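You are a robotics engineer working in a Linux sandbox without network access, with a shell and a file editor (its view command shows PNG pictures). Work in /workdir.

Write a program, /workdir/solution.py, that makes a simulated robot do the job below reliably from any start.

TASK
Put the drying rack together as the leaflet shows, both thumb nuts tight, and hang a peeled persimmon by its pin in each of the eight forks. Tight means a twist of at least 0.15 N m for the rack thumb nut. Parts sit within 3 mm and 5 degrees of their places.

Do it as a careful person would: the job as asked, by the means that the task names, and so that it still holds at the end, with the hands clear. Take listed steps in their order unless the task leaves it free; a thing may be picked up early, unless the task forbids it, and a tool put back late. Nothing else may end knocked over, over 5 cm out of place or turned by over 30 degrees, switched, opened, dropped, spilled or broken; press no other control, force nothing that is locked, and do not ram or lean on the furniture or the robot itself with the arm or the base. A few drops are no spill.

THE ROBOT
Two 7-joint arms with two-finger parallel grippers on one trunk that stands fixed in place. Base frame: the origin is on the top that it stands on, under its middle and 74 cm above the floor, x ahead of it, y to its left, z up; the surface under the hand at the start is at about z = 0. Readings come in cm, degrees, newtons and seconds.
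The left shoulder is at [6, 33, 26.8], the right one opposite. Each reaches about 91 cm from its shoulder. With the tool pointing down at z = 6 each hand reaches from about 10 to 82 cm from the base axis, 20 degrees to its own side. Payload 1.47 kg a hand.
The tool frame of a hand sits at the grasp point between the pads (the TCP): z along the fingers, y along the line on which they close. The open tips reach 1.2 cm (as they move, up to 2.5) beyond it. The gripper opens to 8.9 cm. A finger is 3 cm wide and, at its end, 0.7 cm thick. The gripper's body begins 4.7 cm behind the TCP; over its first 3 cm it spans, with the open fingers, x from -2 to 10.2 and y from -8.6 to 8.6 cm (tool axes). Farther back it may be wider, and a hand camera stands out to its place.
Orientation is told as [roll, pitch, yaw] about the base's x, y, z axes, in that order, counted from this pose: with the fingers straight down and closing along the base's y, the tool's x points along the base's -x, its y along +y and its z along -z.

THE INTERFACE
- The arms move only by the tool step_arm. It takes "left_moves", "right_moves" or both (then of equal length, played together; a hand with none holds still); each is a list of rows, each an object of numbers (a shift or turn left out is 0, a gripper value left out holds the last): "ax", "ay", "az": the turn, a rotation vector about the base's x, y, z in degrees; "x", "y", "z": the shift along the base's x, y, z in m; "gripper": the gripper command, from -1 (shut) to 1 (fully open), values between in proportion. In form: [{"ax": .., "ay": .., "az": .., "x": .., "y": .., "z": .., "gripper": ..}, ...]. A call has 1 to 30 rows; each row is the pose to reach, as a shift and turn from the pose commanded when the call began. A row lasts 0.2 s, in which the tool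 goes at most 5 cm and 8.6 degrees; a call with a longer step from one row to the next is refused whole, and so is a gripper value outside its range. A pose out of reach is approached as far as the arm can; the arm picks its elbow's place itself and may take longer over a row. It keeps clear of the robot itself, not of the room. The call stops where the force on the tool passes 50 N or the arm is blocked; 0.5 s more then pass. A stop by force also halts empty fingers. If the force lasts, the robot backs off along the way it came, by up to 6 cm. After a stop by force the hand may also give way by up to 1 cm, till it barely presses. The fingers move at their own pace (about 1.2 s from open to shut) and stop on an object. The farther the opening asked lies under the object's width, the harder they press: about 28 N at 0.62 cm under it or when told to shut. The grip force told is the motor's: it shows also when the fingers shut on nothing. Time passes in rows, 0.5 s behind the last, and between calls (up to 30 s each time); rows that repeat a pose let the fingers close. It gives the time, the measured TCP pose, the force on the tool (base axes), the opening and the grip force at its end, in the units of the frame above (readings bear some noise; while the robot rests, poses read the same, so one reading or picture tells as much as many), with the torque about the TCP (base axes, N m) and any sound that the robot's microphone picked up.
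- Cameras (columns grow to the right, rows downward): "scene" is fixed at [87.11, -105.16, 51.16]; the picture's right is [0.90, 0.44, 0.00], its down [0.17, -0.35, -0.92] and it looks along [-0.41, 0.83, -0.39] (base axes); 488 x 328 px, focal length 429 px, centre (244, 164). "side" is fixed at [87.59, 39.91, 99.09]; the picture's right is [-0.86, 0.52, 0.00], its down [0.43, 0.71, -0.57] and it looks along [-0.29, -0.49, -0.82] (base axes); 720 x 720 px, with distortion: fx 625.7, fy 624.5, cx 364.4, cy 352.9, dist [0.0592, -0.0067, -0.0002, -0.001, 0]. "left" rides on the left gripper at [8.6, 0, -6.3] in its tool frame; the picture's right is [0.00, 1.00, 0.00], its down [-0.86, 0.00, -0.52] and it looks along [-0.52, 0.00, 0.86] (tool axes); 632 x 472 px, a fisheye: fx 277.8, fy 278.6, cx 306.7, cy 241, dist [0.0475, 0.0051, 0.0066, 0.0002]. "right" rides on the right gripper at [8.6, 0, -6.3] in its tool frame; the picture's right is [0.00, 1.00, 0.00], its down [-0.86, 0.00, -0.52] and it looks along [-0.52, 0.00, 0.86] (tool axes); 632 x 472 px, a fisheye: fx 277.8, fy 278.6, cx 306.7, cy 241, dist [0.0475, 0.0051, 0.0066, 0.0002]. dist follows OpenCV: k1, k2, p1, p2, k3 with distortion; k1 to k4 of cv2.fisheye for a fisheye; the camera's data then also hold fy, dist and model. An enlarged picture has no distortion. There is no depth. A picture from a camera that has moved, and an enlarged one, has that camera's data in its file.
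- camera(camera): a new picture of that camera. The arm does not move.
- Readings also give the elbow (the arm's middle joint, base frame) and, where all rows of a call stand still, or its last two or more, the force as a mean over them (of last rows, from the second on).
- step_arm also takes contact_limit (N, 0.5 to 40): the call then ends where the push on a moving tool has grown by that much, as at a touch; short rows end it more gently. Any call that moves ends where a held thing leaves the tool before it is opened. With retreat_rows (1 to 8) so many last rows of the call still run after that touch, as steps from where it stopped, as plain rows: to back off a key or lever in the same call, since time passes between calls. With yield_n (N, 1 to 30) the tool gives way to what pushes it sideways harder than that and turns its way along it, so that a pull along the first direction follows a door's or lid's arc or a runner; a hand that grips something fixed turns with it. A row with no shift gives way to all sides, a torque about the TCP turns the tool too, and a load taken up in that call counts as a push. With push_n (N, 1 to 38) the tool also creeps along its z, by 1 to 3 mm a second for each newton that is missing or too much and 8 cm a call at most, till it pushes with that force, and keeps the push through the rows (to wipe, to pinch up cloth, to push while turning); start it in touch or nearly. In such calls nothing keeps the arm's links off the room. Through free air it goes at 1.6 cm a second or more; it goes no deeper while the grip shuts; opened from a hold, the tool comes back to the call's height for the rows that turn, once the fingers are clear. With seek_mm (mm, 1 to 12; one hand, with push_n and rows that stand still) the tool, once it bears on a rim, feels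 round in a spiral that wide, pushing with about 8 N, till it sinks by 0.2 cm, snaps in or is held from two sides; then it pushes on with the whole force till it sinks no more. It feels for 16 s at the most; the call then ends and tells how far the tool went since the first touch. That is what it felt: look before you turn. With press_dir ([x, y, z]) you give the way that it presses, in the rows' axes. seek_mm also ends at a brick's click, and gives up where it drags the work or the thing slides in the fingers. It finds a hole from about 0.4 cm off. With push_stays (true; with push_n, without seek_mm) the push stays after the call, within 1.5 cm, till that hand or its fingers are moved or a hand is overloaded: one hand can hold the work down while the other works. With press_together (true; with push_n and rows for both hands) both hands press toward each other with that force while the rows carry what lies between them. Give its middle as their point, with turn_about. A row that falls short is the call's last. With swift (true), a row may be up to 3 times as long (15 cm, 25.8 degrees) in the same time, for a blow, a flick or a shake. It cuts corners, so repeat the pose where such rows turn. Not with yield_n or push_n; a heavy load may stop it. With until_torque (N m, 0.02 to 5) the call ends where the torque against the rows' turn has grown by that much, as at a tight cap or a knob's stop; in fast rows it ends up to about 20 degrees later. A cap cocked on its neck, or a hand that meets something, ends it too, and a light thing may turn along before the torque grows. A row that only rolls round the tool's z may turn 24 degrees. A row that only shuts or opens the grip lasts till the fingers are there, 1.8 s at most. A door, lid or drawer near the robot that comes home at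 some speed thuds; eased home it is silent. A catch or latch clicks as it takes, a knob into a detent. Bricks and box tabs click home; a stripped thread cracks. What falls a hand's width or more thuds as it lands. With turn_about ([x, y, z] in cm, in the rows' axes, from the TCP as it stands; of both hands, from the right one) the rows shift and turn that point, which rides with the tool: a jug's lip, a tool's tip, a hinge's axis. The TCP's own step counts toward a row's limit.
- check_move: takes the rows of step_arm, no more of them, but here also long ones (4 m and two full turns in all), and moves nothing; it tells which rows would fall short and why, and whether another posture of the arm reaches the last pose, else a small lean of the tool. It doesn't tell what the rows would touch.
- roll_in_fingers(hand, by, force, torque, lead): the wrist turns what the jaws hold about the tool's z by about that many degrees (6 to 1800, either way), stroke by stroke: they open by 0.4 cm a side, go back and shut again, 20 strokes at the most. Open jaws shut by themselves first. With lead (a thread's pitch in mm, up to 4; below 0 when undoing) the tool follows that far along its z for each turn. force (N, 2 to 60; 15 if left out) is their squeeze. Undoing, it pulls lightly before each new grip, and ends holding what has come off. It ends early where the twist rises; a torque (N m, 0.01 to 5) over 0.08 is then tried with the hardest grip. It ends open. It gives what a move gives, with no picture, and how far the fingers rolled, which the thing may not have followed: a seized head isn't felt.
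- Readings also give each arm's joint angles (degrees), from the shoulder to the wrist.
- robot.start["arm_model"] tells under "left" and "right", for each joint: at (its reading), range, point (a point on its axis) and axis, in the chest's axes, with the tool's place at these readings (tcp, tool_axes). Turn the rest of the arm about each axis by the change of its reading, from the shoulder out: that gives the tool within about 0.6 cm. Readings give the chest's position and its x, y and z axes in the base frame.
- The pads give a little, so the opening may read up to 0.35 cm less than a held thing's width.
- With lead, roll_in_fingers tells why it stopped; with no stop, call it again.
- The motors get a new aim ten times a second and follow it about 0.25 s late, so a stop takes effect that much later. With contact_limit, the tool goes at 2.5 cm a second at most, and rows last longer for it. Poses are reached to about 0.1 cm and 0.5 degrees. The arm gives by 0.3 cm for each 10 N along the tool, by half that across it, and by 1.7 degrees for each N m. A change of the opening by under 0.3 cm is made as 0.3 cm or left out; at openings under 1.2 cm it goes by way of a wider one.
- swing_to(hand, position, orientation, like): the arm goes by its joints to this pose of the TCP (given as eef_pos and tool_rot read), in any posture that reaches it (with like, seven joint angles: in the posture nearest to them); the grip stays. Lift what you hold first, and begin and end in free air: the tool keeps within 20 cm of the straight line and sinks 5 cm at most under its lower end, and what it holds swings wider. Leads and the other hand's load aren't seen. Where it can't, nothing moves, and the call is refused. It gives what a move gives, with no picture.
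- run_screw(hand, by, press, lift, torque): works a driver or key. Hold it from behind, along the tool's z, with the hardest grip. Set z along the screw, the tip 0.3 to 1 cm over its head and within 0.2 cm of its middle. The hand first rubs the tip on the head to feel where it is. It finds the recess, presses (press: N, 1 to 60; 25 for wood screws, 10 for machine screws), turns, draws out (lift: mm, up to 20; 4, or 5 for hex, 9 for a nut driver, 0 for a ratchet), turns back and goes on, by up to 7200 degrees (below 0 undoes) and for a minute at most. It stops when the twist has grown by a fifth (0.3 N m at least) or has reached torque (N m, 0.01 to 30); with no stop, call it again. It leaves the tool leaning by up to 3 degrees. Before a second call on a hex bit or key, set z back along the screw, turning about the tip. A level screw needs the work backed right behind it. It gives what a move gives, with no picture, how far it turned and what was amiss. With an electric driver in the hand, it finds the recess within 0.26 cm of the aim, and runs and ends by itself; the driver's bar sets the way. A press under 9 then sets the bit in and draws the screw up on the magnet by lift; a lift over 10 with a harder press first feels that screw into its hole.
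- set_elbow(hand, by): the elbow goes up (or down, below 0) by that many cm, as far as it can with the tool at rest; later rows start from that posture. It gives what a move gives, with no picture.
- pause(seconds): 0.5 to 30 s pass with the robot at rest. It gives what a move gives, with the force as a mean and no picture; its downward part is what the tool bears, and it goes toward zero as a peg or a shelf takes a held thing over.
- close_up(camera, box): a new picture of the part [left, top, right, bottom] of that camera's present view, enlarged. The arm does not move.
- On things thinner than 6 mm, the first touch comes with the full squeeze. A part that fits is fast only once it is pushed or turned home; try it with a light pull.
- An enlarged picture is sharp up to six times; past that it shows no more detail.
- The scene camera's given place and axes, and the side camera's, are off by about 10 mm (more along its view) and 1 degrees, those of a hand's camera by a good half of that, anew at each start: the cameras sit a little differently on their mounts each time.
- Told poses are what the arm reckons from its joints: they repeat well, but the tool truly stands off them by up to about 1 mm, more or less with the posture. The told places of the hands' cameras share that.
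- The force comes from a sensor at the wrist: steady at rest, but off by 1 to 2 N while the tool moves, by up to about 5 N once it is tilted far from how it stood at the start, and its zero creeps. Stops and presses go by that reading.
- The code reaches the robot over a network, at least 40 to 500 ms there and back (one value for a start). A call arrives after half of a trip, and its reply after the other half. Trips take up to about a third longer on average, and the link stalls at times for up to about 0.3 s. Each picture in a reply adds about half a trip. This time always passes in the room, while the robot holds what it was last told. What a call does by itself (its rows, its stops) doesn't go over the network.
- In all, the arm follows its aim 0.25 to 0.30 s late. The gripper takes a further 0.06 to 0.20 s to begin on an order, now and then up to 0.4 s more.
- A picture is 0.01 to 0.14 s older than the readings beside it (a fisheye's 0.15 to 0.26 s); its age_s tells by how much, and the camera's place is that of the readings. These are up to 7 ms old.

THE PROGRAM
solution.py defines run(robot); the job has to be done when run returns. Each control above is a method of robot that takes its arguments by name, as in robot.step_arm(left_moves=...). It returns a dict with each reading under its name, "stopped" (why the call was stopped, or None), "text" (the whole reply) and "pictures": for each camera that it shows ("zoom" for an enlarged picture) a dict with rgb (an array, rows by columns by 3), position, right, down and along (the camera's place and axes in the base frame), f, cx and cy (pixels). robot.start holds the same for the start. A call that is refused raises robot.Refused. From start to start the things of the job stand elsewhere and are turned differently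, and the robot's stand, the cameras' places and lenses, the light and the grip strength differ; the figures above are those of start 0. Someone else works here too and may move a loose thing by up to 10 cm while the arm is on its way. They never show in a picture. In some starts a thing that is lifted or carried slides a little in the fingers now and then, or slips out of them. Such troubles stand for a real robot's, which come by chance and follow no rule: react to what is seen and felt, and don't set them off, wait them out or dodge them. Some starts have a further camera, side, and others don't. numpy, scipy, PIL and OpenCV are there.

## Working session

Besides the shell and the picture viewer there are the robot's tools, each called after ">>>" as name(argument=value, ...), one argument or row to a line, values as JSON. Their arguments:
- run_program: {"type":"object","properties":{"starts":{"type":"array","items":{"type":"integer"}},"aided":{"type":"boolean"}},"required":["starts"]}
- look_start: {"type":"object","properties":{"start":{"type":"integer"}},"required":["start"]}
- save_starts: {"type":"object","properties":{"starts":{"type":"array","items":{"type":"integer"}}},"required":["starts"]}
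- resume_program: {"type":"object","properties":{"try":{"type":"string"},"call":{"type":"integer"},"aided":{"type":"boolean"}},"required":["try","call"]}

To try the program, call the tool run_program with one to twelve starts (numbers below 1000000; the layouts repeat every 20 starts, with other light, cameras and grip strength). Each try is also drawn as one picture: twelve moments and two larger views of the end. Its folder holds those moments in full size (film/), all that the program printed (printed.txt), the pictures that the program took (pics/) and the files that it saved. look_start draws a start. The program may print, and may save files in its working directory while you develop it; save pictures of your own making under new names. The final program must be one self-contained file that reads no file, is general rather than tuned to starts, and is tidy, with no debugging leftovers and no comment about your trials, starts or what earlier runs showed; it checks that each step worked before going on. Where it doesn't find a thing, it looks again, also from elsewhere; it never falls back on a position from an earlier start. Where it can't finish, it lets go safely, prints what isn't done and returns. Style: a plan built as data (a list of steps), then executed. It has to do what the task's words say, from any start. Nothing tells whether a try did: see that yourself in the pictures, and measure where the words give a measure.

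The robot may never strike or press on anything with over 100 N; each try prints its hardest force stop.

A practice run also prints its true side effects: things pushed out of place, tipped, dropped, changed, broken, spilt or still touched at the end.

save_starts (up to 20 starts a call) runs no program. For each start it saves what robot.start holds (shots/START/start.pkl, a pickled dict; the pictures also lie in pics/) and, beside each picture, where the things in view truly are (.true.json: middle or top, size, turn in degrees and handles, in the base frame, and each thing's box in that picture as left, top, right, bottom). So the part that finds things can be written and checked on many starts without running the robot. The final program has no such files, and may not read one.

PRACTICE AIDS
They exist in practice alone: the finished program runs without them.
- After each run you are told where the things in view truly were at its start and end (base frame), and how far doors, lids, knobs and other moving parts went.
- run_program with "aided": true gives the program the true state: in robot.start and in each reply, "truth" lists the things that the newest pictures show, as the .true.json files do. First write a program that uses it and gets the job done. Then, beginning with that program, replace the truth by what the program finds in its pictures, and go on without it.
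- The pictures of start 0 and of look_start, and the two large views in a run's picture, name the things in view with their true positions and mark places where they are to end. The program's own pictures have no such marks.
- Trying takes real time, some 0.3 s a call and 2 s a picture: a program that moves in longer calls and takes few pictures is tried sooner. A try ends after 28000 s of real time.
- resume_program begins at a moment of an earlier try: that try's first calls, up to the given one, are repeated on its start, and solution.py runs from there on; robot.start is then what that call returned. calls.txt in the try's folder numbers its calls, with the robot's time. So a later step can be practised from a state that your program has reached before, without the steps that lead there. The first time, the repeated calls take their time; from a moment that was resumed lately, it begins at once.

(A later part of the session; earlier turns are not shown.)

```bash
cd /workdir; cat src/30_views.py src/35_overhead.py src/37_kinds.py
```

```text
# ------------------------------------------------------- pictures and fitting

class Lens:
    """How a camera sits off its told place: a shift and a turn in its own axes."""

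    def __init__(self):
        self.offset = Pose()


class View:
    """One picture with its camera, and the things that stand in the way in it."""

    def __init__(self, picture, lens, screens=()):
        self.rgb = np.asarray(picture["rgb"])
        axes = np.stack([picture["right"], picture["down"], picture["along"]], 1)
        left, _, right = np.linalg.svd(axes)
        self.told = Pose(picture["position"], left @ right)
        self.lens = lens
        self.screens = list(screens)
        self.focal = vec(picture["f"], picture.get("fy", picture["f"]))
        self.centre = vec(picture["cx"], picture["cy"]) - 0.5
        self.size = vec(self.rgb.shape[1], self.rgb.shape[0])
        self.model = picture.get("model")
        self.dist = picture.get("dist")
        self.smoothed = {}

    @property
    def eye(self):
        return self.told @ self.lens.offset

    def behind(self, screens):
        """The same view with more things in the way."""
        view = copy.copy(self)
        view.screens = self.screens + list(screens)
        return view

    def bent(self, angle):
        k, square_ = self.dist, angle * angle
        return angle * (1 + square_ * (k[0] + square_ * (k[1] + square_ * (k[2] + square_ * k[3]))))

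    def project(self, points):
        q = self.eye.local(points)
        if self.model == "fisheye":
            radius = np.hypot(q[..., 0], q[..., 1]) + 1e-9
            flat = q[..., :2] * (self.bent(np.arctan2(radius, q[..., 2])) / radius)[..., None]
        else:
            flat = q[..., :2] / np.maximum(q[..., 2:], 1e-3)
            if self.model == "radial":
                r2 = (flat ** 2).sum(-1, keepdims=True).clip(0, 2)
                flat = flat * (1 + r2 * (self.dist[0] + r2 * self.dist[1]))
        return self.centre + self.focal * flat

    def rays(self, pixels):
        flat = (np.asarray(pixels, float) - self.centre) / self.focal
        radius = np.linalg.norm(flat, axis=-1, keepdims=True) + 1e-9
        if self.model == "fisheye":
            angles = np.linspace(0.0, 1.5, 300)
            angle = np.interp(radius, self.bent(angles), angles)
        else:
            angle = np.arctan(radius)
        return np.concatenate([flat / radius * np.sin(angle), np.cos(angle)], -1) @ self.eye.R.T

    def on_level(self, pixels, z):
        rays, eye = self.rays(pixels), self.eye.p
        return eye + rays * (z - eye[2]) / np.minimum(rays[..., 2:], -1e-3)

    def shows(self, points, border=3.0):
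        pixels = self.project(points)
        inside = ((pixels > border) & (pixels < self.size - 1 - border)).all(-1)
        ahead = unit(self.eye.local(points))[..., 2]
        return inside & (ahead > 0.52)

    def clear(self, points, margin=0.15):
        """Which points are in the picture with no screen in front of them."""
        free = self.shows(points)
        for shape, pose in self.screens:
            index = np.flatnonzero(free)
            free[index] = ~shape.hides(pose.local(self.eye.p), pose.local(points[index]), margin)
        return free

    def uncovered(self):
        """1 where the picture shows the room and none of its screens, else 0."""
        mask = np.uint8(cv2.blur(self.rgb.max(-1), (5, 5)) > 12)
        mask[[0, 1, -2, -1]] = mask[:, [0, 1, -2, -1]] = 0
        for shape, pose in self.screens:
            for skin in shape.skins:
                points = pose.at(skin)
                pixels = self.project(points[unit(self.eye.local(points))[:, 2] > 0.2])
                if len(pixels) > 2:
                    cv2.fillConvexPoly(mask, cv2.convexHull(np.int32(np.rint(pixels))), 0)
        return np.float32(cv2.erode(mask, np.ones((5, 5), np.uint8)))

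    def sample(self, image, points):
        pixels = self.project(points).astype(np.float32)
        return cv2.remap(image, pixels[..., 0], pixels[..., 1], cv2.INTER_LINEAR, borderMode=cv2.BORDER_REPLICATE)

    def smooth(self, sigma):
        sigma = 0.7 * 1.5 ** max(0, round(math.log(max(sigma, 0.1) / 0.7, 1.5)))
        if sigma not in self.smoothed:
            self.smoothed[sigma] = cv2.GaussianBlur(self.rgb.astype(np.float32), (0, 0), sigma)
        return self.smoothed[sigma], sigma


class Traces:
    """The contrast across each visible edge sample of a placed shape, up to span to either side."""

    STEPS = 24

    def __init__(self, view, shape, pose, span):
        eye = view.eye
        index = shape.visible(pose.local(eye.p))
        self.index = index = index[view.clear(pose.at(shape.points[index]))]
        self.view, self.shape, self.span = view, shape, span
        self.points = pose.at(shape.points[index])
        self.tangents = shape.tangents[index] @ pose.R.T
        self.across = unit(np.cross(self.tangents, self.points - eye.p))
        self.weight = shape.weight[index]
        self.step = span / self.STEPS
        self.contrast = np.zeros((len(index), 2 * self.STEPS + 1))
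        if len(index):
            self.measure(view.focal[0] / np.median(np.linalg.norm(self.points - eye.p, axis=1)))

    def measure(self, scale):
        image, sigma = self.view.smooth(0.8 * self.step * scale)
        lag = max(1, round(sigma / scale / self.step))
        offsets = np.arange(-self.STEPS - lag, self.STEPS + lag + 1) * self.step
        lines = self.points[:, None] + offsets[:, None] * self.across[:, None]
        slide = 0.2 * self.shape.spacing * self.tangents[:, None]
        colour = sum(self.view.sample(image, lines + k * slide) for k in (-1, 0, 1)) / 3
        change = np.linalg.norm(colour[:, 2 * lag:] - colour[:, :-2 * lag], axis=2)
        self.contrast = change / (30.0 + np.linalg.norm(colour, axis=2).mean(1, keepdims=True))

    def rates(self, origin):
        """How far each sample moves across its edge for a twist about origin."""
        lever = np.cross(self.points - origin, self.across) * math.radians(1.0)
        return np.hstack([self.across, lever])

    def planes(self):
        """For each sample on an edge: its place in the shape, its sight plane, its weight."""
        c, offsets = self.contrast, np.arange(-self.STEPS, self.STEPS + 1) * self.step
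        peak = np.zeros_like(c, bool)
        peak[:, 1:-1] = (c[:, 1:-1] >= c[:, :-2]) & (c[:, 1:-1] > c[:, 2:]) & (c[:, 1:-1] > FAINT_EDGE)
        merit = peak * c / (c + CLEAR_EDGE) * np.exp(-(offsets / self.span) ** 2)
        rows = np.flatnonzero(peak.any(1))
        best = merit[rows].argmax(1)
        before, here, after = c[rows, best - 1], c[rows, best], c[rows, best + 1]
        shift = offsets[best] + self.step * 0.5 * (before - after) / (before - 2 * here + after - 1e-9)
        eye = self.view.eye
        normals = unit(np.cross(self.tangents[rows], self.points[rows] + shift[:, None] * self.across[rows] - eye.p))
        return self.shape.points[self.index[rows]], normals @ eye.R, self.weight[rows] * here / (here + CLEAR_EDGE)


FAINT_EDGE, CLEAR_EDGE = 0.025, 0.08


def search(shape, pose, views, moves, span):
    """The best of a grid of poses. moves lists (twist of one step, steps to either side)."""
    counts = np.stack(np.meshgrid(*[np.arange(-n, n + 1) for _, n in moves]), -1).reshape(-1, len(moves))
    twists = counts @ np.array([twist for twist, _ in moves], float)
    score, total = np.zeros(len(twists)), 1e-6
    for view in views:
        traces = Traces(view, shape, pose, span)
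        merit = traces.contrast / (traces.contrast + CLEAR_EDGE)
        merit = np.pad(merit - merit.mean(1, keepdims=True), ((0, 0), (1, 1)))
        columns = np.rint(twists @ traces.rates(pose.p).T / traces.step).astype(int) + Traces.STEPS + 1
        score += merit[np.arange(len(merit)), columns.clip(0, merit.shape[1] - 1)] @ traces.weight
        total += traces.weight.sum()
    best = score.argmax()
    return pose.nudged(twists[best]), score[best] / total


def adjust(sightings, pose, prior, stiffness, scale, lens=None):
    """Robust least squares on sight planes, for the pose and, if given, the lens's offset."""
    size = 12 if lens else 6
    for _ in range(4):
        normal, pull = np.zeros((size, size)), np.zeros(size)
        normal[:6, :6] += stiffness
        pull[:6] -= stiffness @ pose.offset_from(prior)
        for view, (points, planes, weight) in sightings:
            eye, world = view.eye, pose.at(points)
            seen, across = eye.local(world), planes @ eye.R.T
            miss = (seen * planes).sum(1)
            weight = weight * np.clip(1 - (miss / scale) ** 2, 0, 1) ** 2 / EDGE_NOISE ** 2
            rates = [across, np.cross(world - pose.p, across) * math.radians(1.0)]
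            if lens:
                rates += [-planes, -np.cross(seen, planes) * math.radians(1.0)]
            rates = np.hstack(rates)
            normal += rates.T @ (rates * weight[:, None])
            pull -= rates.T @ (miss * weight)
        if lens:
            normal[6:, 6:] += np.eye(6) / MOUNT_ERROR ** 2
            pull[6:] -= lens.offset.offset_from(Pose()) / MOUNT_ERROR ** 2
        change = np.linalg.solve(normal, pull)
        pose = pose.nudged(change[:6])
        if lens:
            lens.offset = lens.offset @ Pose(change[6:9], turn(change[9:]))
    return pose


EDGE_NOISE, MOUNT_ERROR = 0.06, 0.8


def about(pivot):
    """The matrix that takes a twist about the origin to the same twist about the pivot."""
    matrix = np.eye(6)
    matrix[:3, 3:] = np.cross(np.eye(3), pivot).T * math.radians(1.0)
    return matrix


def leeway(shift, turning, axes=np.eye(3), pivot=np.zeros(3)):
    """Stiffness of a prior from the deviations that it allows along and about three axes through a pivot."""
    stiffness = np.diag(1.0 / np.concatenate([np.broadcast_to(shift, 3), np.broadcast_to(turning, 3)]) ** 2)
    change = np.kron(np.eye(2), axes.T) @ about(pivot)
    return change.T @ stiffness @ change


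def fit(shape, pose, views, stiffness, spans=(0.3, 0.18, 0.12), prior=None):
    """The pose that lays the shape's edges on the pictures' edges."""
    prior = prior or pose
    for span in spans:
        sightings = [(view, Traces(view, shape, pose, span).planes()) for view in views]
        pose = adjust(sightings, pose, prior, stiffness, span)
    return pose


def support(shape, pose, views, within=0.06):
    """The share of the shape's visible edges that the pictures show within that distance."""
    shown, total = 0.0, 8.0
    for view in views:
        near = max(within, 0.9 * norm(pose.p - view.eye.p) / view.focal[0])
        traces = Traces(view, shape, pose, 2.5 * near)
        points, planes, weight = traces.planes()
        miss = (view.eye.local(pose.at(points)) * planes).sum(1)
        shown += weight[np.abs(miss) < near].sum()
        total += traces.weight.sum()
    return float(shown / total)


def level_moves(reach, turning):
    """A grid of shifts over the table and of turns about the vertical, for search."""
    return [([reach / 8, 0, 0, 0, 0, 0], 8), ([0, reach / 8, 0, 0, 0, 0], 8), ([0, 0, 0, 0, 0, turning / 3], 3 if turning else 0)]


ON_TABLE = leeway((1.0, 1.0, 0.03), (0.1, 0.1, 5.0))
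RESTING = leeway((0.5, 0.5, 0.15), (1.5, 1.5, 5.0))


def locate(shape, guesses, views, stiffness, reach=1.2, turning=4.5, spans=(0.3, 0.2, 0.15)):
    """The best fit that any of the guesses leads to, and its support."""
    tried = [search(shape, guess, views, level_moves(reach, turning), 1.6 * reach) for guess in guesses]
    fits = [fit(shape, pose, views, stiffness, spans) for pose, _ in sorted(tried, key=lambda pair: -pair[1])[:4]]
    return max(((pose, support(shape, pose, views)) for pose in fits), key=lambda pair: pair[1])


def calibrate(lens, views, base):
    """Finds the lens's offset and the base together. Gives the base and its support in each view."""
    sightings = []
    for view in views:
        seen, _ = search(BASE, base, [view], level_moves(2.0, 3.5), 3.2)
        seen, _ = search(BASE, seen, [view], level_moves(0.5, 1.0), 0.9)
        seen = fit(BASE, seen, [view], leeway(0.5, 1.0), (0.35, 0.25))
        sightings.append((view, Traces(view, BASE, seen, 0.2).planes()))
    prior = base
    for scale in (3.0, 1.0, 0.4):
        base = adjust(sightings, base, prior, ON_TABLE, scale, lens)
    for span in (0.25, 0.15, 0.12):
        sightings = [(view, Traces(view, BASE, base, span).planes()) for view in views]
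        base = adjust(sightings, base, prior, ON_TABLE, span, lens)
    return base, [support(BASE, base, [view]) for view in views]


# ------------------------------------------------------ finding things by colour

AREA, CELL = (16.0, 78.0, -70.0, 48.0), 0.4


def ramp(value, low, high):
    return np.clip((value - low) / (high - low), 0.0, 1.0)


def colour_layers(view):
    """Soft colour classes from ratios of the channels, which exposure leaves alone."""
    logs = np.log(view.smooth(0.7)[0] + 8.0)
    red, yellow = logs[..., 0] - logs[..., 1], logs[..., 1] - logs[..., 2]
    warmth = red + yellow
    return {
        "orange": ramp(yellow, 0.55, 0.75) * ramp(red, 0.12, 0.28),
        "red": ramp(red - yellow, 0.15, 0.35) * ramp(yellow, -0.12, -0.03),
        "green": ramp(-red, 0.1, 0.35) * ramp(yellow, 0.0, 0.15),
        "wood": ramp(warmth, 0.42, 0.7) * ramp(-yellow, -0.85, -0.65) * ramp(yellow - 0.5 * red, 0.0, 0.12)
        * ramp(red - 0.5 * yellow, -0.08, 0.04),
        "pale": ramp(-warmth, -0.3, -0.18) * ramp(logs.mean(-1) - np.median(logs), -0.2, 0.1),
        "warm": np.clip(warmth, -0.1, 0.7),
        "light": logs.mean(-1),
    }


@dataclass
class Pattern:
    """Patches (colour layer, height, outlines, weight) whose weighted means add up where a thing lies."""

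    patches: list
    yaws: range
    least: float
    apart: float


class Overhead:
    """Pictures laid over each other on level grids, one for each colour layer and height."""

    def __init__(self, views):
        self.views = views
        self.layers = [colour_layers(view) for view in views]
        self.open = [view.uncovered() for view in views]
        self.grid = np.stack(np.meshgrid(np.arange(*AREA[:2], CELL), np.arange(*AREA[2:], CELL), indexing="ij"), -1)
        self.slices = {}

    def sights(self, points):
        """For each view: where the points lie in its picture, and how well it sees them."""
        for view, uncovered in zip(self.views, self.open):
            pixels = view.project(points).astype(np.float32)
            steep = np.clip(unit(view.eye.p - points)[..., 2], 0.0, 1.0)
            yield pixels, cv2.remap(uncovered, pixels, None, cv2.INTER_LINEAR) * steep ** 3 * (steep > 0.5)

    def sees(self, points):
        return bool((sum(weight for _, weight in self.sights(points[None])) > 0.25).all())

    def slice(self, layer, z):
        if z not in self.slices:
            self.slices[z] = list(self.sights(np.dstack([self.grid, np.full(self.grid.shape[:2], z)])))
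        total = sum(weight for _, weight in self.slices[z])
        summed = sum(weight * cv2.remap(layers[layer], pixels, None, cv2.INTER_LINEAR)
                     for layers, (pixels, weight) in zip(self.layers, self.slices[z]))
        return np.float32(summed / np.maximum(total, 1e-3)), np.float32(total > 0.02)

    def mean_under(self, image, seen, outlines, yaw):
        """The mean of the image under the turned outlines, and the share of them that is seen."""
        corners = [outline @ spin(yaw)[:2, :2].T / CELL for outline in outlines]
        half = math.ceil(max(np.abs(c).max() for c in corners)) + 1
        fine = np.zeros((3 * (2 * half + 1),) * 2, np.uint8)
        cv2.fillPoly(fine, [np.int32(np.rint(3 * (c[:, ::-1] + half) + 1)) for c in corners], 255)
        kernel = cv2.resize(np.float32(fine), (2 * half + 1,) * 2, interpolation=cv2.INTER_AREA)
        total, share = (cv2.filter2D(a, -1, kernel / kernel.sum(), borderType=cv2.BORDER_CONSTANT) for a in (image * seen, seen))
        return total / np.maximum(share, 1e-3), share

    def find(self, pattern, most):
        """The best matches as (score, x, y, yaw)."""
        slices = [self.slice(layer, z) for layer, z, _, _ in pattern.patches]
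        scores = []
        for yaw in pattern.yaws:
            means, shares = zip(*(self.mean_under(*pair, patch[2], yaw) for pair, patch in zip(slices, pattern.patches)))
            score = sum(patch[3] * mean for patch, mean in zip(pattern.patches, means))
            scores.append(score * ramp(np.min(shares, 0), 0.25, 0.6))
        best, which = np.max(scores, 0), np.argmax(scores, 0)
        found = []
        while len(found) < most and best.max() > pattern.least:
            cell = np.unravel_index(best.argmax(), best.shape)
            found.append((float(best[cell]), *self.grid[cell], pattern.yaws[which[cell]]))
            best[np.linalg.norm(self.grid - self.grid[cell], axis=-1) < pattern.apart] = 0.0
        return found


def disc(radius):
    return [ring(radius, 16)]


def band(inner, outer):
    return [ring(outer, 16), ring(inner, 16)]


def frame(x, y, width):
    return [oblong(-x - width, x + width, -y - width, y + width), oblong(-x, x, -y, y)]


def mirrored(x0, x1, y0, y1):
    return [oblong(x0, x1, y0, y1), oblong(-x1, -x0, -y1, -y0)]


BASE_PATTERN = Pattern([("warm", 2.0, mirrored(-12.6, 12.6, 2.9, 6.4), -1.0),
                        ("warm", 2.0, [oblong(-13.6, 13.6, -2.0, 2.0)], 0.5),
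                        ("warm", 2.0, frame(13.2, 7.0, 1.0), 0.5)], range(0, 180, 3), 0.2, 12.0)
TRAY_PATTERN = Pattern([("light", 1.0, frame(14.4, 11.4, 1.4), -1.0),
                        ("light", 1.0, frame(16.3, 13.3, 1.4), 1.0)], range(0, 180, 3), 0.3, 20.0)
LEAFLET_PATTERN = Pattern([("pale", 0.0, [oblong(-20.5, 20.5, -12.0, -10.4)], -0.5)] + [patch for z in (1.5, 5.0, 9.0) for patch in (
    ("pale", z, [oblong(-20.5, 20.5, leaflet_front(z) - 0.4, leaflet_front(z) + 0.8)], 0.33),
    ("pale", z, [oblong(x, x + 2.5, leaflet_front(z) - 1.0, leaflet_front(z) + 1.0) for x in (-24.0, 21.5)], -0.17))],
    range(30, 150, 3), 0.4, 20.0)
RAIL_PATTERN = Pattern([("green", 1.6, [o + [x, 0] for x in FORK_PLACES for o in mirrored(-0.9, 0.9, 1.6, 5.6)], 1.0),
                        ("green", 1.6, [oblong(x - 2.4, x + 2.4, -6, 6) for x in (-8, 0, 8)], -1.0)], range(0, 180, 3), 0.3, 12.0)
STANDING_POST_PATTERN = Pattern([patch for z in (3.0, 5.0, 7.5, 10.0) for patch in
                                 (("wood", z, disc(0.8), 0.25), ("wood", z, band(1.7, 2.6), -0.25))], range(1), 0.15, 3.0)
LYING_POST_PATTERN = Pattern([("wood", 1.6, [oblong(-5, 5, -0.8, 0.8)], 1.0),
                              ("wood", 1.6, frame(5.8, 1.5, 0.8), -1.0)], range(0, 180, 6), 0.25, 4.0)
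NUT_PATTERN = Pattern([("red", 1.6, disc(1.2), 1.0), ("red", 1.6, band(2.0, 3.0), -1.0)], range(1), 0.3, 2.4)
FRUIT_PATTERN = Pattern([("orange", 2.6, band(1.0, 2.4), 1.0), ("orange", 2.6, band(3.1, 3.9), -0.6)], range(1), 0.35, 4.4)


# ------------------------------------------------------- the things of the job

FULL_OPENING, TIPS_UNDER_HEAD = 8.9, 0.3


def tip_reach(opening):
    """How far the finger tips stand beyond the TCP; the fingers swing on 5.5 cm links."""
    return math.sqrt(5.5 ** 2 - (opening / 2 - 0.9) ** 2) - 3.0


@dataclass(eq=False)
class Grip:
    """Where the finger tips' middle lies on a thing and how the tool is turned, in the thing's frame."""

    tips: Pose
    width: float
    cost: float = 0.0

    def tool(self, pose):
        return pose @ self.tips @ Pose((0.0, 0.0, -tip_reach(self.width)))


def grips(width, tips, pitch, yaws, cost=0.0):
    """Grips that lean by pitch toward tips' +x, with the camera on either side, for each yaw."""
    return [Grip(level(0, 0, 0, yaw) @ Pose(tips, turn([0, pitch, 0]) @ spin(side) @ TOOL_DOWN), width, cost)
            for yaw in yaws for side in (0, 180)]


def turned(attitude, yaws):
    return [level(0, 0, 0, yaw) @ attitude for yaw in yaws]


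@dataclass(eq=False)
class Kind:
    """A kind of part: how it looks and lies, how it is taken, and how the tool may be turned to place it."""

    name: str
    shape: Shape
    count: int
    middle: float
    period: float
    tool_yaws: tuple
    rests: list
    top_grips: list
    other_grips: list = field(default_factory=list)
    lying: Pose = None
    pinch: float = FULL_OPENING


LYING_POST = Pose((-POST_WOOD / 2, 0, 0.97), turn([0, 90, 0]))
LYING_NUT = Pose((-1.2, 0, NUT_FLATS / 2), turn([0, 90, 0]))
OVERTURNED_NUT = Pose((0, 0, NUT_HEIGHT), turn([0, 180, 0]))
LYING_FRUIT = Pose((-1.98, 0, 3.52), turn([0, 116, 0]))

POSTS = Kind(
    "post", POST, 2, POST_WOOD / 2, 90, (0, 90, 180, 270), lying=LYING_POST,
    rests=[(STANDING_POST_PATTERN, turned(Pose(), range(0, 90, 10))), (LYING_POST_PATTERN, turned(LYING_POST, (0, 180)))],
    top_grips=grips(POST_WIDTH, (0, 0, POST_WOOD - 2.2), 0, (0, 90)),
    other_grips=[grip for z in (7.0, 4.5) for x, pitch in ((0.0, 60), (0.3, 45), (-0.6, 90))
                 for grip in grips(POST_WIDTH, (x, 0, z), pitch, range(0, 360, 90), abs(pitch - 60) / 100)])
RAILS = Kind(
    "rail", RAIL, 1, RAIL_THICK / 2, 180, (0, 180),
    rests=[(RAIL_PATTERN, [level(0, 0, z) for z in (0.0, 1.0)])],
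    top_grips=grips(RAIL_WIDTH, (0, 0, 0.25), 0, (0,)) + grips(RAIL_WIDTH, (POST_PITCH, 0, 0.25), 0, (0, 180), 2.0))
NUTS = Kind(
    "thumb nut", NUT, 2, 1.2, 45, tuple(range(0, 360, 45)), lying=LYING_NUT,
    rests=[(NUT_PATTERN, turned(Pose(), range(0, 45, 9)) + turned(OVERTURNED_NUT, range(0, 45, 9))
            + turned(LYING_NUT, range(0, 360, 12)))],
    top_grips=grips(NUT_FLATS, (0, 0, 0.7), 0, range(0, 180, 45)) + grips(NUT_FLATS, (0, 0, 1.2), 0, range(0, 180, 45), 0.7),
    other_grips=[grip for x, z, pitch, cost in ((-0.3, 1.45, 60, 0.0), (0.0, 1.25, 45, 0.2), (-0.8, 1.25, 90, 0.5), (0.0, 0.6, 135, 0.0),
                                                (0.3, 0.9, 150, 0.0), (0.0, 1.55, 180, 0.5))
                 for grip in grips(NUT_FLATS, (x, 0, z), pitch, range(0, 360, 45), cost)]
    + [Grip(level(0, 0, 0, yaw) @ Pose((-0.8, 0, NUT_HEIGHT / 2), turn([0, 90, 0]) @ spin(side) @ TOOL_DOWN), NUT_HEIGHT, 0.7)
       for yaw in range(0, 360, 45) for side in (90, 270)])
FRUITS = Kind(
    "persimmon", FRUIT, 8, FRUIT_MIDDLE, 1, (90, 270), lying=LYING_FRUIT, pinch=0.3,
    rests=[(FRUIT_PATTERN, [Pose()] + turned(LYING_FRUIT, range(0, 360, 15)))],
    top_grips=grips(HEAD_WIDTH, (0, 0, FRUIT_HEIGHT - HEAD_THICK - TIPS_UNDER_HEAD), 0, range(0, 180, 30)))
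KINDS = (RAILS, FRUITS, NUTS, POSTS)


@dataclass(eq=False)
class Thing:
    """A loose part; guesses are the ways it may lie as long as it hasn't been seen from near."""

    kind: Kind
    pose: Pose
    guesses: list = field(default_factory=list)
    merit: float = 1.0

    @property
    def middle(self):
        return self.pose.at([0.0, 0.0, self.kind.middle])

    @property
    def cloud(self):
        return self.pose.at(self.kind.shape.cloud)
```

```bash
cd /workdir; cat src/40_arms.py src/50_scene.py
```

```text
# ---------------------------------------------------------------------- arms

SHOULDERS = {"left": vec(6.0, 33.0, 26.8), "right": vec(6.0, -33.0, 26.8)}
WRIST_BACK, WRIST_ASIDE, UPPER_ARM, ARM_SPAN, ARM_RADIUS = 24.7, 7.6, 29.7, 64.9, 6.0
TWIST_LIMIT = 150.0
STILL = np.zeros(6)


class Trouble(Exception):
    """A step didn't work out; the message says how."""


def tool_axes(yaw, lean=(0.0, 0.0, 0.0)):
    return turn(lean) @ spin(yaw) @ TOOL_DOWN


def yaw_and_lean(axes):
    lean = between(-UP, axes[:, 2])
    return heading((turn(-lean) @ axes @ TOOL_DOWN)[:, 0]), lean


def hand_boxes(opening):
    """The hand as boxes (x0, x1, y0, y1, z0, z1) in the tool frame: two finger ends, then the rest."""
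    tip, pad = tip_reach(opening), opening / 2
    boxes = [(-half, half, *sorted((side * (pad + inner), side * (pad + outer))), tip + z0, tip + z1)
             for half, inner, outer, z0, z1 in ((1.5, 0.0, 0.75, -2.6, 0.0), (1.5, 0.0, 1.9, -4.6, -2.6), (2.0, 0.3, 4.1, -9.0, -4.6))
             for side in (-1, 1)]
    return np.array(boxes + [(-2.0, 2.0, -5.2, 5.2, -6.3, -4.7), (-3.8, 3.8, -5.2, 5.2, -16.0, -6.3), (-6.5, -3.5, -2.2, 2.2, -15.0, -9.5),
                             (-4.6, 4.6, -4.6, 4.6, -26.0, -16.0), (3.0, 10.4, -2.2, 2.2, -10.5, -4.7)])


def box_corners(box):
    return np.array(list(itertools.product(box[0:2], box[2:4], box[4:6])))


@functools.lru_cache(maxsize=None)
def hand_screen(opening):
    """The hand as its own camera sees it."""
    shape = Shape(1.0, 1.5)
    for box in hand_boxes(opening)[:-1]:
        shape.block(box_corners(box))
    return shape.done()


class Link:
    """The robot, with its newest readings."""

    def __init__(self, robot):
        self.robot = robot
        self.readings = robot.start

    def call(self, control, **arguments):
        try:
            reply = getattr(self.robot, control)(**arguments)
        except self.robot.Refused as refusal:
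            raise Trouble(f"{control} was refused: {refusal}") from None
        if "left_eef_pos" in reply:
            self.readings = reply
        return reply


class Arm:
    """One arm with its gripper and camera. Rows count from aim, the pose last commanded."""

    def __init__(self, link, name):
        self.link, self.name = link, name
        self.shoulder = SHOULDERS[name]
        self.side = 1.0 if name == "left" else -1.0
        self.lens = Lens()
        self.optics = link.robot.start["pictures"][name]
        self.mount = self.pose.inverse() @ View(self.optics, self.lens).told
        self.aim = self.pose

    def read(self, what):
        return self.link.readings[f"{self.name}_{what}"]

    @property
    def pose(self):
        angles = Rotation.from_euler("xyz", self.read("tool_rot"), degrees=True)
        return Pose(self.read("eef_pos"), angles.as_matrix() @ TOOL_DOWN)

    @property
    def opening(self):
        return float(self.read("opening"))

    @property
    def squeeze(self):
        return float(self.read("gripper_force"))

    @property
    def force(self):
        return np.array(self.read("contact_force"), float)

    def neutral_yaw(self, p):
        """The yaw at which the last joint is in the middle of its range."""
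        return heading(p - self.shoulder) + 180.0

    def posed(self, p, twist=0.0):
        return Pose(p, tool_axes(self.neutral_yaw(np.asarray(p, float)) + twist))

    def twist(self, pose):
        return wrap(yaw_and_lean(pose.R)[0] - self.neutral_yaw(pose.p))

    def spare_reach(self, pose):
        along = pose.R[:, 2]
        wrist = pose.p - WRIST_BACK * along - self.shoulder
        depth = wrist @ along
        return ARM_SPAN - math.hypot(depth, norm(wrist - depth * along) - WRIST_ASIDE)

    def reaches(self, pose, spare=0.7):
        return self.spare_reach(pose) > spare and abs(self.twist(pose)) < TWIST_LIMIT

    def within_reach(self, p, spare=2.5):
        """The point itself, or the nearest one toward the shoulder that the tool reaches pointing down."""
        p = np.array(p, float)
        while self.spare_reach(self.posed(p)) < spare:
            p[:2] += unit((self.shoulder - p)[:2])
        return p

    def forearm(self, pose):
        """Points along the forearm, from the wrist toward the raised elbow."""
        along = pose.R[:, 2]
        back = pose.p - WRIST_BACK * along
        inward = self.shoulder - back
        wrist = back + WRIST_ASIDE * unit(inward - (inward @ along) * along)
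        way, span = unit(wrist - self.shoulder), norm(wrist - self.shoulder)
        ahead = min((span ** 2 + UPPER_ARM ** 2 - (ARM_SPAN - UPPER_ARM) ** 2) / (2 * span), UPPER_ARM)
        elbow = self.shoulder + ahead * way + math.sqrt(max(UPPER_ARM ** 2 - ahead ** 2, 0.0)) * unit(UP - way[2] * way)
        return np.linspace(wrist, elbow, 8)

    def route(self, start, goal, stride=3.5, by=()):
        """Poses from start to goal, by way of points, that never take the last joint past its stop."""
        corners = np.array([start.p, *by, goal.p])
        lengths = np.r_[0.0, np.cumsum(np.linalg.norm(np.diff(corners, axis=0), axis=1) + 1e-9)]
        turn0, turn1 = (np.r_[self.twist(pose), yaw_and_lean(pose.R)[1]] for pose in (start, goal))
        count = math.ceil(lengths[-1] / stride + (abs(turn1[0] - turn0[0]) + norm(turn1[1:] - turn0[1:])) / 7.5)
        poses = []
        for share in np.arange(1, count + 1) / count:
            p = vec(*(np.interp(share * lengths[-1], lengths, corners[:, axis]) for axis in range(3)))
            twist, *lean = turn0 + share * (turn1 - turn0)
            poses.append(Pose(p, tool_axes(self.neutral_yaw(p) + twist, lean)))
        return poses

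    def rows(self, twists, opening=None):
        names, scales = ("x", "y", "z", "ax", "ay", "az"), (0.01, 0.01, 0.01, 1, 1, 1)
        grip = {} if opening is None else {"gripper": float(np.clip(2 * opening / FULL_OPENING - 1, -1, 1))}
        return {f"{self.name}_moves": [dict(zip(names, map(float, np.multiply(twist, scales))), **grip) for twist in twists]}

    def step(self, twists, opening=None, **options):
        """Plays rows given as twists from the aim. Gives why it was stopped, or None."""
        reply = self.link.call("step_arm", **self.rows(twists, opening), **options)
        end = self.aim.nudged(np.asarray(twists[-1], float))
        if reply["stopped"] and "contact_limit" in options and norm(twists[-1][3:]) < 1e-6:
            way = unit(end.p - self.aim.p)
            self.aim = self.aim.shifted(way * (way @ (self.pose.p - self.aim.p)))
        elif reply["stopped"] or "push_n" in options or "yield_n" in options:
            self.aim = self.pose
        else:
            self.aim = end
        error = self.pose.offset_from(self.aim)
        if norm(error[:3]) > 0.4 or norm(error[3:]) > 2.5:
            self.aim = self.pose
        return reply["stopped"]

    def follow(self, poses):
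        """Goes through free air along poses that lie a row apart, and has to arrive."""
        poses = poses + poses[-1:]
        for first in range(0, len(poses), 22):
            stopped = self.step([pose.offset_from(self.aim) for pose in poses[first:first + 22]])
            if stopped:
                raise Trouble(f"the {self.name} hand was stopped: {stopped}")
        error = self.pose.offset_from(poses[-1])
        if norm(error[:3]) > 1.0 or norm(error[3:]) > 4.0:
            raise Trouble(f"the {self.name} hand fell short of its goal")

    def go(self, *goals, stride=3.5):
        poses = [self.aim]
        for goal in goals:
            poses += self.route(poses[-1], goal, stride)
        self.follow(poses[1:])

    def slide(self, p):
        """A straight move that leaves the tool's axes as they are."""
        self.follow([Pose(q, self.aim.R) for q in np.linspace(self.aim.p, p, 2 + int(norm(p - self.aim.p) / 3.5))[1:]])

    def could_go(self, *goals):
        """Whether the joints allow that way; nothing moves."""
        poses = [self.aim]
        for goal in goals:
            poses += self.route(poses[-1], goal)[::-1][::5][::-1]
        twists = [pose.offset_from(self.aim) for pose in poses[1:31]]
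        return "every row is in reach" in self.link.call("check_move", **self.rows(twists))["text"]

    def feel(self, shift, limit, stride=0.5):
        """A straight move that ends at a touch of that many newtons. Gives why it was stopped, or None."""
        count = int(np.clip(math.ceil(norm(shift) / stride), 1, 29))
        shares = [*(np.arange(1, count + 1) / count), 1.0]
        return self.step([np.r_[share * np.asarray(shift), 0, 0, 0] for share in shares], contact_limit=limit)

    def roll(self, angle, rate, **options):
        """Turns about the tool's z, clockwise as seen along the fingers."""
        count = math.ceil(abs(angle) / rate)
        return self.step([np.r_[0, 0, 0, self.aim.R[:, 2] * angle * k / count] for k in range(1, count + 1)], **options)

    def grip(self, opening):
        self.step([STILL], opening)

    def wait(self, seconds=0.5):
        self.link.call("pause", seconds=seconds)

    def screens(self):
        return [(hand_screen(round(self.opening, 1)), self.pose)]

    def wide_view(self):
        picture = self.link.call("camera", camera=self.name)["pictures"][self.name]
        return View(picture, self.lens, self.screens())

    def outlook(self, pose):
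        """A view with no picture in it, as the camera would have it with the tool at that pose."""
        view = View(self.optics, self.lens)
        view.told = pose @ self.mount
        return view

    def close_view(self, points, border=1.0):
        """An enlarged picture of the given points with some room about them."""
        whole = self.outlook(self.pose)
        points = np.asarray(points, float).reshape(-1, 3)
        pixels = whole.project(points)
        room = border * whole.focal[0] / np.linalg.norm(points - whole.eye.p, axis=1).min()
        low, high = pixels.min(0) - room, pixels.max(0) + room
        half = float(np.clip((high - low).max() / 2, 45, 200))
        middle = np.clip((low + high) / 2, half, whole.size - half)
        box = [int(v) for v in (*(middle - half), *(middle + half))]
        picture = self.link.call("close_up", camera=self.name, box=box)["pictures"]["zoom"]
        return View(picture, self.lens, self.screens())

    def unfold(self, position):
        """Swings to the position with the elbow up and the last joint mid-range."""
        outward = heading(position - self.shoulder)
        self.link.call("swing_to", hand=self.name, position=[float(v) for v in position],
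                       orientation=[0.0, 0.0, float(wrap(outward + 180.0))], like=[-self.side * outward, 0, 0, 110, 0, 75, 0])
        self.wait()
        self.aim = self.pose


# ------------------------------------------------------------ what is where

def box_gaps(points, boxes):
    """For each box, the signed distance of the nearest point."""
    if not len(points):
        return np.full(len(boxes), 99.0)
    out = np.maximum(boxes[:, 0::2] - points[:, None], points[:, None] - boxes[:, 1::2])
    return (np.linalg.norm(np.maximum(out, 0.0), axis=2) + np.minimum(out.max(2), 0.0)).min(0)


def gaps(cloud, pose, boxes, floor=0.0):
    """For each box that rides with the pose, how far it keeps from the cloud and from the floor."""
    points = pose.local(cloud)
    points = points[((points > boxes[:, 0::2].min(0) - 5.0) & (points < boxes[:, 1::2].max(0) + 5.0)).all(1)]
    lowest = pose.p[2] + np.minimum(boxes[:, 0::2] * pose.R[2], boxes[:, 1::2] * pose.R[2]).sum(1)
    return box_gaps(points, boxes), lowest - floor


@dataclass(eq=False)
class Place:
    """Where a part belongs in the base's frame, the offset it is brought in from, and where it was last seen there."""

    name: str
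    kind: Kind
    seat: np.ndarray
    approach: np.ndarray
    seen: Pose = None
    tight: bool = False


class Scene:
    """The base, the furniture, the loose and the placed parts, and the sightings and grips that proved wrong."""

    def __init__(self, places):
        self.places = places
        self.base = None
        self.mapped = False
        self.trays, self.holders, self.leaflets, self.loose = [], [], [], []
        self.mistaken, self.missed = [], []

    def placed(self, kind=None):
        return [place for place in self.places if place.seen and kind in (None, place.kind)]

    def mounted(self, but=None):
        """The leaflet and the placed parts, as shapes with their poses."""
        return [(LEAFLET, pose) for pose in self.leaflets] + [
            (place.kind.shape, self.base @ place.seen) for place in self.placed() if place is not but]

    def solids(self, but=None):
        return [(BASE, self.base), *((TRAY, pose) for pose in self.trays), *((HOLDER, pose) for pose in self.holders),
                *self.mounted(but), *((thing.kind.shape, thing.pose) for thing in self.loose if thing is not but)]

    def cloud(self, but=None, above=0.0):
        points = np.vstack([pose.at(shape.cloud) for shape, pose in self.solids(but)])
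        return points[points[:, 2] > above]

    def screens(self, p, but=None):
        """What may stand in the way of a look at that point."""
        return [(shape, pose) for shape, pose in self.solids(but) if shape is LEAFLET
                or shape is not TRAY and np.linalg.norm(pose.at(shape.cloud[::7]) - p, axis=1).min() < 14.0]

    def floor(self, p):
        tops = [(self.base, (14.0, 7.5), BASE_TOP)] + [(tray, (15.3, 12.3), TRAY_FLOOR) for tray in self.trays]
        return next((top for pose, half, top in tops if (np.abs(pose.local(p)[:2]) < half).all()), 0.0)

    def find_base(self, views):
        found = Overhead([view.behind((LEAFLET, pose) for pose in self.leaflets) for view in views]).find(BASE_PATTERN, 1)
        if not found:
            raise Trouble("the rack's base isn't to be seen")
        _, x, y, yaw = found[0]
        self.base = level(x, y, 0.0, self.base.yaw + wrap(yaw - self.base.yaw, 180.0) if self.base else yaw)

    def find_furniture(self, views):
        overhead = Overhead(views)
        for poses, shape, pattern, most in ((self.leaflets, LEAFLET, LEAFLET_PATTERN, 1), (self.trays, TRAY, TRAY_PATTERN, 2)):
            found = [locate(shape, [level(x, y, 0.0, yaw)], views, ON_TABLE, 1.2, 3.0, (0.5, 0.3))[0]
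                     for _, x, y, yaw in overhead.find(pattern, most)]
            poses[:] = found + [old for old in poses if all(norm(old.p - new.p) > 20.0 for new in found)][:most - len(found)]

    def follow_base(self, views):
        """Finds the base anew if it no longer shows where it was."""
        if support(BASE, self.base, [view.behind(self.mounted()) for view in views], 0.2) < 0.35:
            before = self.base
            self.find_base(views)
            options = []
            for guess in (before, self.base):
                self.base = guess
                options.append(locate(BASE, [guess], [view.behind(self.mounted()) for view in views], ON_TABLE, 1.5))
            self.base = max(options, key=lambda pair: pair[1])[0]

    def find_loose(self, views, held=None):
        """Replaces the loose parts by those that the views show; each kind hides what lies behind it from the next."""
        views = [view.behind(self.mounted()) for view in views]
        before, self.loose = self.loose, []
        for kind in KINDS:
            wanted = kind.count - len(self.placed(kind)) - (held is kind)
            if not wanted:
                continue
            overhead, found = Overhead(views), []
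            for thing in sorted(self.candidates(kind, overhead, wanted), key=lambda thing: -thing.merit):
                if len(found) < wanted and all(norm(thing.middle - other.middle) > 2.4 for other in found):
                    found.append(thing)
            unseen = [thing for thing in before if thing.kind is kind and not overhead.sees(thing.middle[None])]
            self.loose += (found + unseen)[:wanted]
            views = [view.behind((kind.shape, thing.pose) for thing in found) for view in views]

    def candidates(self, kind, overhead, wanted):
        for pattern, attitudes in kind.rests:
            for score, x, y, yaw in overhead.find(pattern, wanted + 2):
                spot = vec(x, y, self.floor(vec(x, y, 0.0)))
                guesses = [level(*spot, yaw) @ attitude for attitude in attitudes]
                nearest = sorted(overhead.views, key=lambda view: norm(view.eye.p - spot))[:3]
                pose, shown = locate(kind.shape, guesses, nearest, RESTING)
                thing = Thing(kind, pose, guesses, score * shown)
                thing.merit *= 0.3 ** sum(wrong is kind and norm(thing.middle - p) < 2.0 for wrong, p in self.mistaken)
                yield thing

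    def missing(self):
        """The names of what there should be more of."""
        counts = [("tray", len(self.trays), 2), ("leaflet", len(self.leaflets), 1)] + [
            (kind.name, sum(thing.kind is kind for thing in self.loose) + len(self.placed(kind)), kind.count) for kind in KINDS]
        return [name for name, seen, count in counts if seen < count]
```

```bash
cd /workdir; cat src/60_planning.py src/80_plan.py
```

```text
# ------------------------------------------------------------------ planning

EMPTY_HAND_HEIGHT = 23.0


@dataclass
class Hold:
    """A part in a hand: its pose in the tool frame, and the grip it was taken with."""

    arm: Arm
    kind: Kind
    grip: Grip
    pose: Pose

    def tool(self, pose):
        """The tool pose that brings the part to that pose."""
        return pose @ self.pose.inverse()

    @property
    def now(self):
        return self.arm.pose @ self.pose


def backed(pose, distance):
    return pose.shifted(-distance * pose.R[:, 2])


def clearance(arm, pose, opening, cloud, floor=0.0):
    """How far the hand and forearm keep from the cloud; the finger ends, which are placed best, need less."""
    beside, over = gaps(cloud, pose, hand_boxes(opening), floor)
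    if over[:2].min() < 0.1 or over[2:].min() < 0.5:
        return -1.0
    forearm = arm.forearm(pose)
    arm_gap = min(np.linalg.norm(cloud[::3, None] - forearm, axis=2).min(initial=99.0), forearm[:, 2].min()) - ARM_RADIUS
    return min(beside[:2].min() + 0.4, beside[2:].min(), arm_gap)


def workable(pose):
    """Whether the fingers point down enough and close about level."""
    return pose.R[2, 2] < -0.45 and abs(pose.R[2, 1]) < 0.35


def strain(arm, pose):
    """A cost for poses near the ends of the arm's range."""
    return (abs(arm.twist(pose)) / TWIST_LIMIT) ** 2 + 0.1 * max(0.0, 5.0 - arm.spare_reach(pose))


def grasps(scene, arm, thing, grips_):
    """The grips that the arm can come at freely, each with the opening to come with, best first."""
    floor = scene.floor(thing.middle)
    cloud = scene.cloud(thing, floor + 0.25)
    found = []
    for grip in grips_:
        pose = grip.tool(thing.pose)
        if not workable(pose) or not all(arm.reaches(backed(pose, d)) for d in (0.0, 5.0)):
            continue
        misses = sum(norm(pose.p - other.p) < 1.5 and (np.abs(np.diag(pose.R.T @ other.R)) > 0.95).all() for other in scene.missed)
        for spare, cost in ((2.0, 1.5 * misses), (1.0, 1.5 * misses + 0.6)):
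            room = min(clearance(arm, backed(pose, d), grip.width + share * spare, cloud, floor)
                       for d, share in ((0.0, 0.0), (0.0, 1.0), (2.5, 1.0), (5.0, 1.0)))
            if room > 0.55:
                found.append((cost + grip.cost + strain(arm, pose) - 2.0 * min(room, 1.5), grip, grip.width + spare))
    return [entry[1:] for entry in sorted(found, key=lambda entry: entry[0])]


def vantage(scene, arm, shape, pose, but, height):
    """A tool pose, that high over a thing or higher, with a free view of it."""
    points = pose.at(shape.cloud[::5])
    middle, cloud, screens = points.mean(0), scene.cloud(None, 3.0), scene.screens(pose.p, but)
    options = []
    for rise, twist in itertools.product((0.0, 4.0, 8.0, 14.0), range(-120, 121, 40)):
        tool = arm.posed(arm.within_reach([*middle[:2], points[:, 2].max() + height + rise]), twist)
        if clearance(arm, tool, FULL_OPENING, cloud) > 2.5:
            shown = arm.outlook(tool).behind(screens + [(hand_screen(FULL_OPENING), tool)]).clear(points).mean()
            options.append((4.0 * shown - 0.1 * rise - 0.3 * strain(arm, tool), tool))
    if not options:
        raise Trouble("there is no room to look from")
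    return max(options, key=lambda option: option[0])[1]


def way_to(scene, arm, goal, hold=None):
    """Poses that lead up, across and down to the goal; a part is carried no higher than it has to be."""
    start, cloud = arm.aim, scene.cloud(None, 1.6)
    corners = [scene.base.at([21.0 * x, 13.0 * y, 0.0]) for x, y in ((1, 1), (1, -1), (-1, -1), (-1, 1))]
    detours = [[]] + ([[corners[(i + k * turn_) % 4] for k in range(count)] for i in range(4)
                       for count, turn_ in ((1, 1), (2, 1), (2, -1))] if hold else [])
    lowest = max(start.p[2], goal.p[2]) if hold else max(min(start.p[2], goal.p[2]), EMPTY_HAND_HEIGHT)
    options = []
    for rise, detour in itertools.product(np.arange(0.0, 22.0, 1.5), detours):
        points = [start.p, *detour, goal.p]
        options.append((sum(norm((b - a)[:2]) for a, b in zip(points, points[1:])) + 12.0 * rise, lowest + rise, detour))

    def free(pose):
        if not arm.reaches(pose, 0.3) or clearance(arm, pose, arm.opening, cloud) < 2.0:
            return False
        return not hold or min(gap.min() for gap in gaps(cloud, pose @ hold.pose, hold.kind.shape.boxes, FRUIT_HEIGHT + TRAY_FLOOR)) > 1.2

    def raised(pose, z):
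        high = Pose([*pose.p[:2], max(z, pose.p[2])], pose.R)
        while arm.spare_reach(high) < min(0.7, arm.spare_reach(pose)):
            high = high.shifted(0.5 * unit((arm.shoulder - high.p) * [1, 1, 0]))
        return high

    for _, z, detour in sorted(options, key=lambda option: option[0]):
        first, last = raised(start, z), raised(goal, z)
        across = arm.route(first, last, by=[arm.within_reach([*p[:2], z], 1.0) for p in detour])
        if all(free(pose) for pose in across[::-1]):
            return arm.route(start, first, 2.5) + across + arm.route(last, goal, 2.5)
    raise Trouble(f"there is no free way for the {arm.name} hand")


def free_spots(scene, radius, avoid):
    """Level spots between the trays and in them with nothing within radius, the roomiest first."""
    outline = ConvexHull(np.vstack([pose.at(shape.cloud)[:, :2] for shape, pose in scene.solids() if shape in (TRAY, BASE)]))
    cloud = np.vstack([scene.cloud(None, TRAY_FLOOR + 0.1), *avoid])[:, :2]
    grid = np.array(list(itertools.product(np.arange(*AREA[:2], 2.0), np.arange(*AREA[2:], 2.0))))
    grid = grid[(grid @ outline.equations[:, :2].T + outline.equations[:, 2]).max(1) < -2.0]
    room, _ = cKDTree(cloud).query(grid)
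    return [(vec(*grid[i], scene.floor(vec(*grid[i], 0.0))), room[i]) for i in np.argsort(-room) if room[i] > radius]


def landings(scene, arm, kind, held, attitude, avoid):
    """Poses on free spots at which a part held that way can be set down in that attitude, best first."""
    radius = np.linalg.norm(attitude.at(kind.shape.cloud)[:, :2], axis=1).max() + 1.5
    spots = []
    for spot, room in free_spots(scene, radius, avoid):
        if all(norm(spot - other) > 3.5 for other, _ in spots):
            spots.append((spot, room))
    rolls = [0] if attitude.tilt < 1 else range(0, 360, max(kind.period, 15))
    attitudes = [a for a in (attitude @ level(0, 0, 0, roll) for roll in rolls) if workable(a @ held.inverse())]
    options = []
    for (spot, room), rest, yaw in itertools.product(spots[:16], attitudes, range(0, 360, 30)):
        pose = level(*spot, yaw) @ rest
        tool = pose @ held.inverse()
        if arm.reaches(tool, 2.0):
            far = max(norm((spot - shoulder)[:2]) for shoulder in SHOULDERS.values())
            outward = tool.R[:, 2] @ unit((spot - arm.shoulder) * [1, 1, 0])
            options.append((strain(arm, tool) + 0.3 * max(0.0, far - 66.0) - 0.3 * min(room - radius, 4.0) - outward, pose, tool))
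    for _, pose, tool in sorted(options, key=lambda option: option[0]):
        floor = scene.floor(pose.p)
        if clearance(arm, tool.shifted(0.15 * UP), 4.5, scene.cloud(None, floor + 0.25), floor) > 1.0:
            yield pose


def seats(scene, arm, place, held):
    """The ways, in the base's frame, in which the arm can seat a part held that way, best first."""
    cloud, options = scene.cloud(None, 3.0), []
    for tool_yaw in place.kind.tool_yaws:
        yaw = Pose(R=tool_axes(tool_yaw) @ held.R).yaw
        seat = level(*place.seat, round(yaw / place.kind.period) * place.kind.period)
        tool = scene.base @ seat.shifted(place.approach) @ held.inverse()
        if arm.reaches(tool) and arm.reaches(scene.base @ seat @ held.inverse()) and clearance(arm, tool, 4.0, cloud) > 1.0:
            facing = tool.R[:, 0] @ scene.base.R @ unit(place.approach)
            options.append((strain(arm, tool) + 0.4 * facing, seat))
    return [seat for _, seat in sorted(options, key=lambda option: option[0])]


def effort(scene, arm, thing, place):
    """A cost for bringing the thing to the place with that arm."""
    there = scene.base.at(place.seat + place.approach)
    lift = place.kind.top_grips[0].tool(Pose()).p
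    at_thing, at_place = (arm.spare_reach(arm.posed(p + lift)) for p in (thing.pose.p + 5.0 * UP, there))
    return (norm((thing.middle - there)[:2]) + 4.0 * max(0.0, 6.0 - min(at_thing, at_place))
            + 1000.0 * (at_thing < 0.8) + 200.0 * (at_place < 0.8) + 100.0 * max(0.0, 0.25 - thing.merit) / 0.25)


# ------------------------------------------------------------------ the plan

@dataclass
class Step:
    """One step of the plan. The steps after a vital one can't be done without it."""

    text: str
    action: object
    arguments: tuple = ()
    vital: bool = True
    attempts: int = 8


def rack_places():
    ends = list(zip(("first", "second"), (-POST_PITCH, POST_PITCH)))
    hanging = RAIL_SEAT + FORK_TOP - (FRUIT_HEIGHT - HEAD_THICK)
    return ([Place(f"the {name} socket", POSTS, vec(x, 0, BASE_TOP), 4.6 * UP) for name, x in ends]
            + [Place("the posts", RAILS, vec(0, 0, RAIL_SEAT), 4.3 * UP)]
            + [Place(f"the {name} stud", NUTS, vec(x, 0, RAIL_SEAT + RAIL_THICK), 2.6 * UP) for name, x in ends]
            + [Place(f"fork {number}", FRUITS, vec(x, side * FORK_SEAT, hanging), vec(0, side * 5.5, 1.8))
               for number, (side, x) in enumerate(itertools.product((-1, 1), FORK_PLACES), 1)])


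def make_plan(places):
    puts = {POSTS: Job.set_post, RAILS: Job.lay_rail, FRUITS: Job.hang}
    plan = [Step("unfolding the arms", Job.unfold_arms, attempts=3),
            Step("mapping the table", Job.map_table, attempts=4),
            Step("counting the parts", Job.count_parts, vital=False, attempts=3)]
    for place in places:
        if place.kind is NUTS:
            plan.append(Step(f"a tight thumb nut on {place.name}", Job.tighten, (place,)))
        else:
            plan.append(Step(f"a {place.kind.name} at {place.name}", Job.mount, (place, puts[place.kind]), place.kind is not FRUITS))
    return plan + [Step(f"a last look at {place.name}", Job.mount, (place, Job.hang), False, 4) for place in places if place.kind is FRUITS]


def carry_out(job, step):
    """Tries the step, and again after each trouble. Gives whether it worked."""
    for failures in range(step.attempts):
        try:
            if failures:
                job.recover(failures)
            step.action(job, *step.arguments)
            return True
        except Trouble as trouble:
            print(f"{step.text}: {trouble}")
    return False


def run(robot):
    places = rack_places()
    job = Job(robot, places)
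    for step in make_plan(places):
        if not carry_out(job, step) and step.vital:
            break
    carry_out(job, Step("clearing the hands", Job.retire, attempts=3))
    undone = [place for place in places if not (place.tight if place.kind is NUTS else place.seen)]
    for kind, group in itertools.groupby(undone, lambda place: place.kind):
        print(f"Not done: the {kind.name} at {', '.join(place.name for place in group)}.")
    if not undone:
        print("The rack is built and all eight persimmons hang in it.")
```

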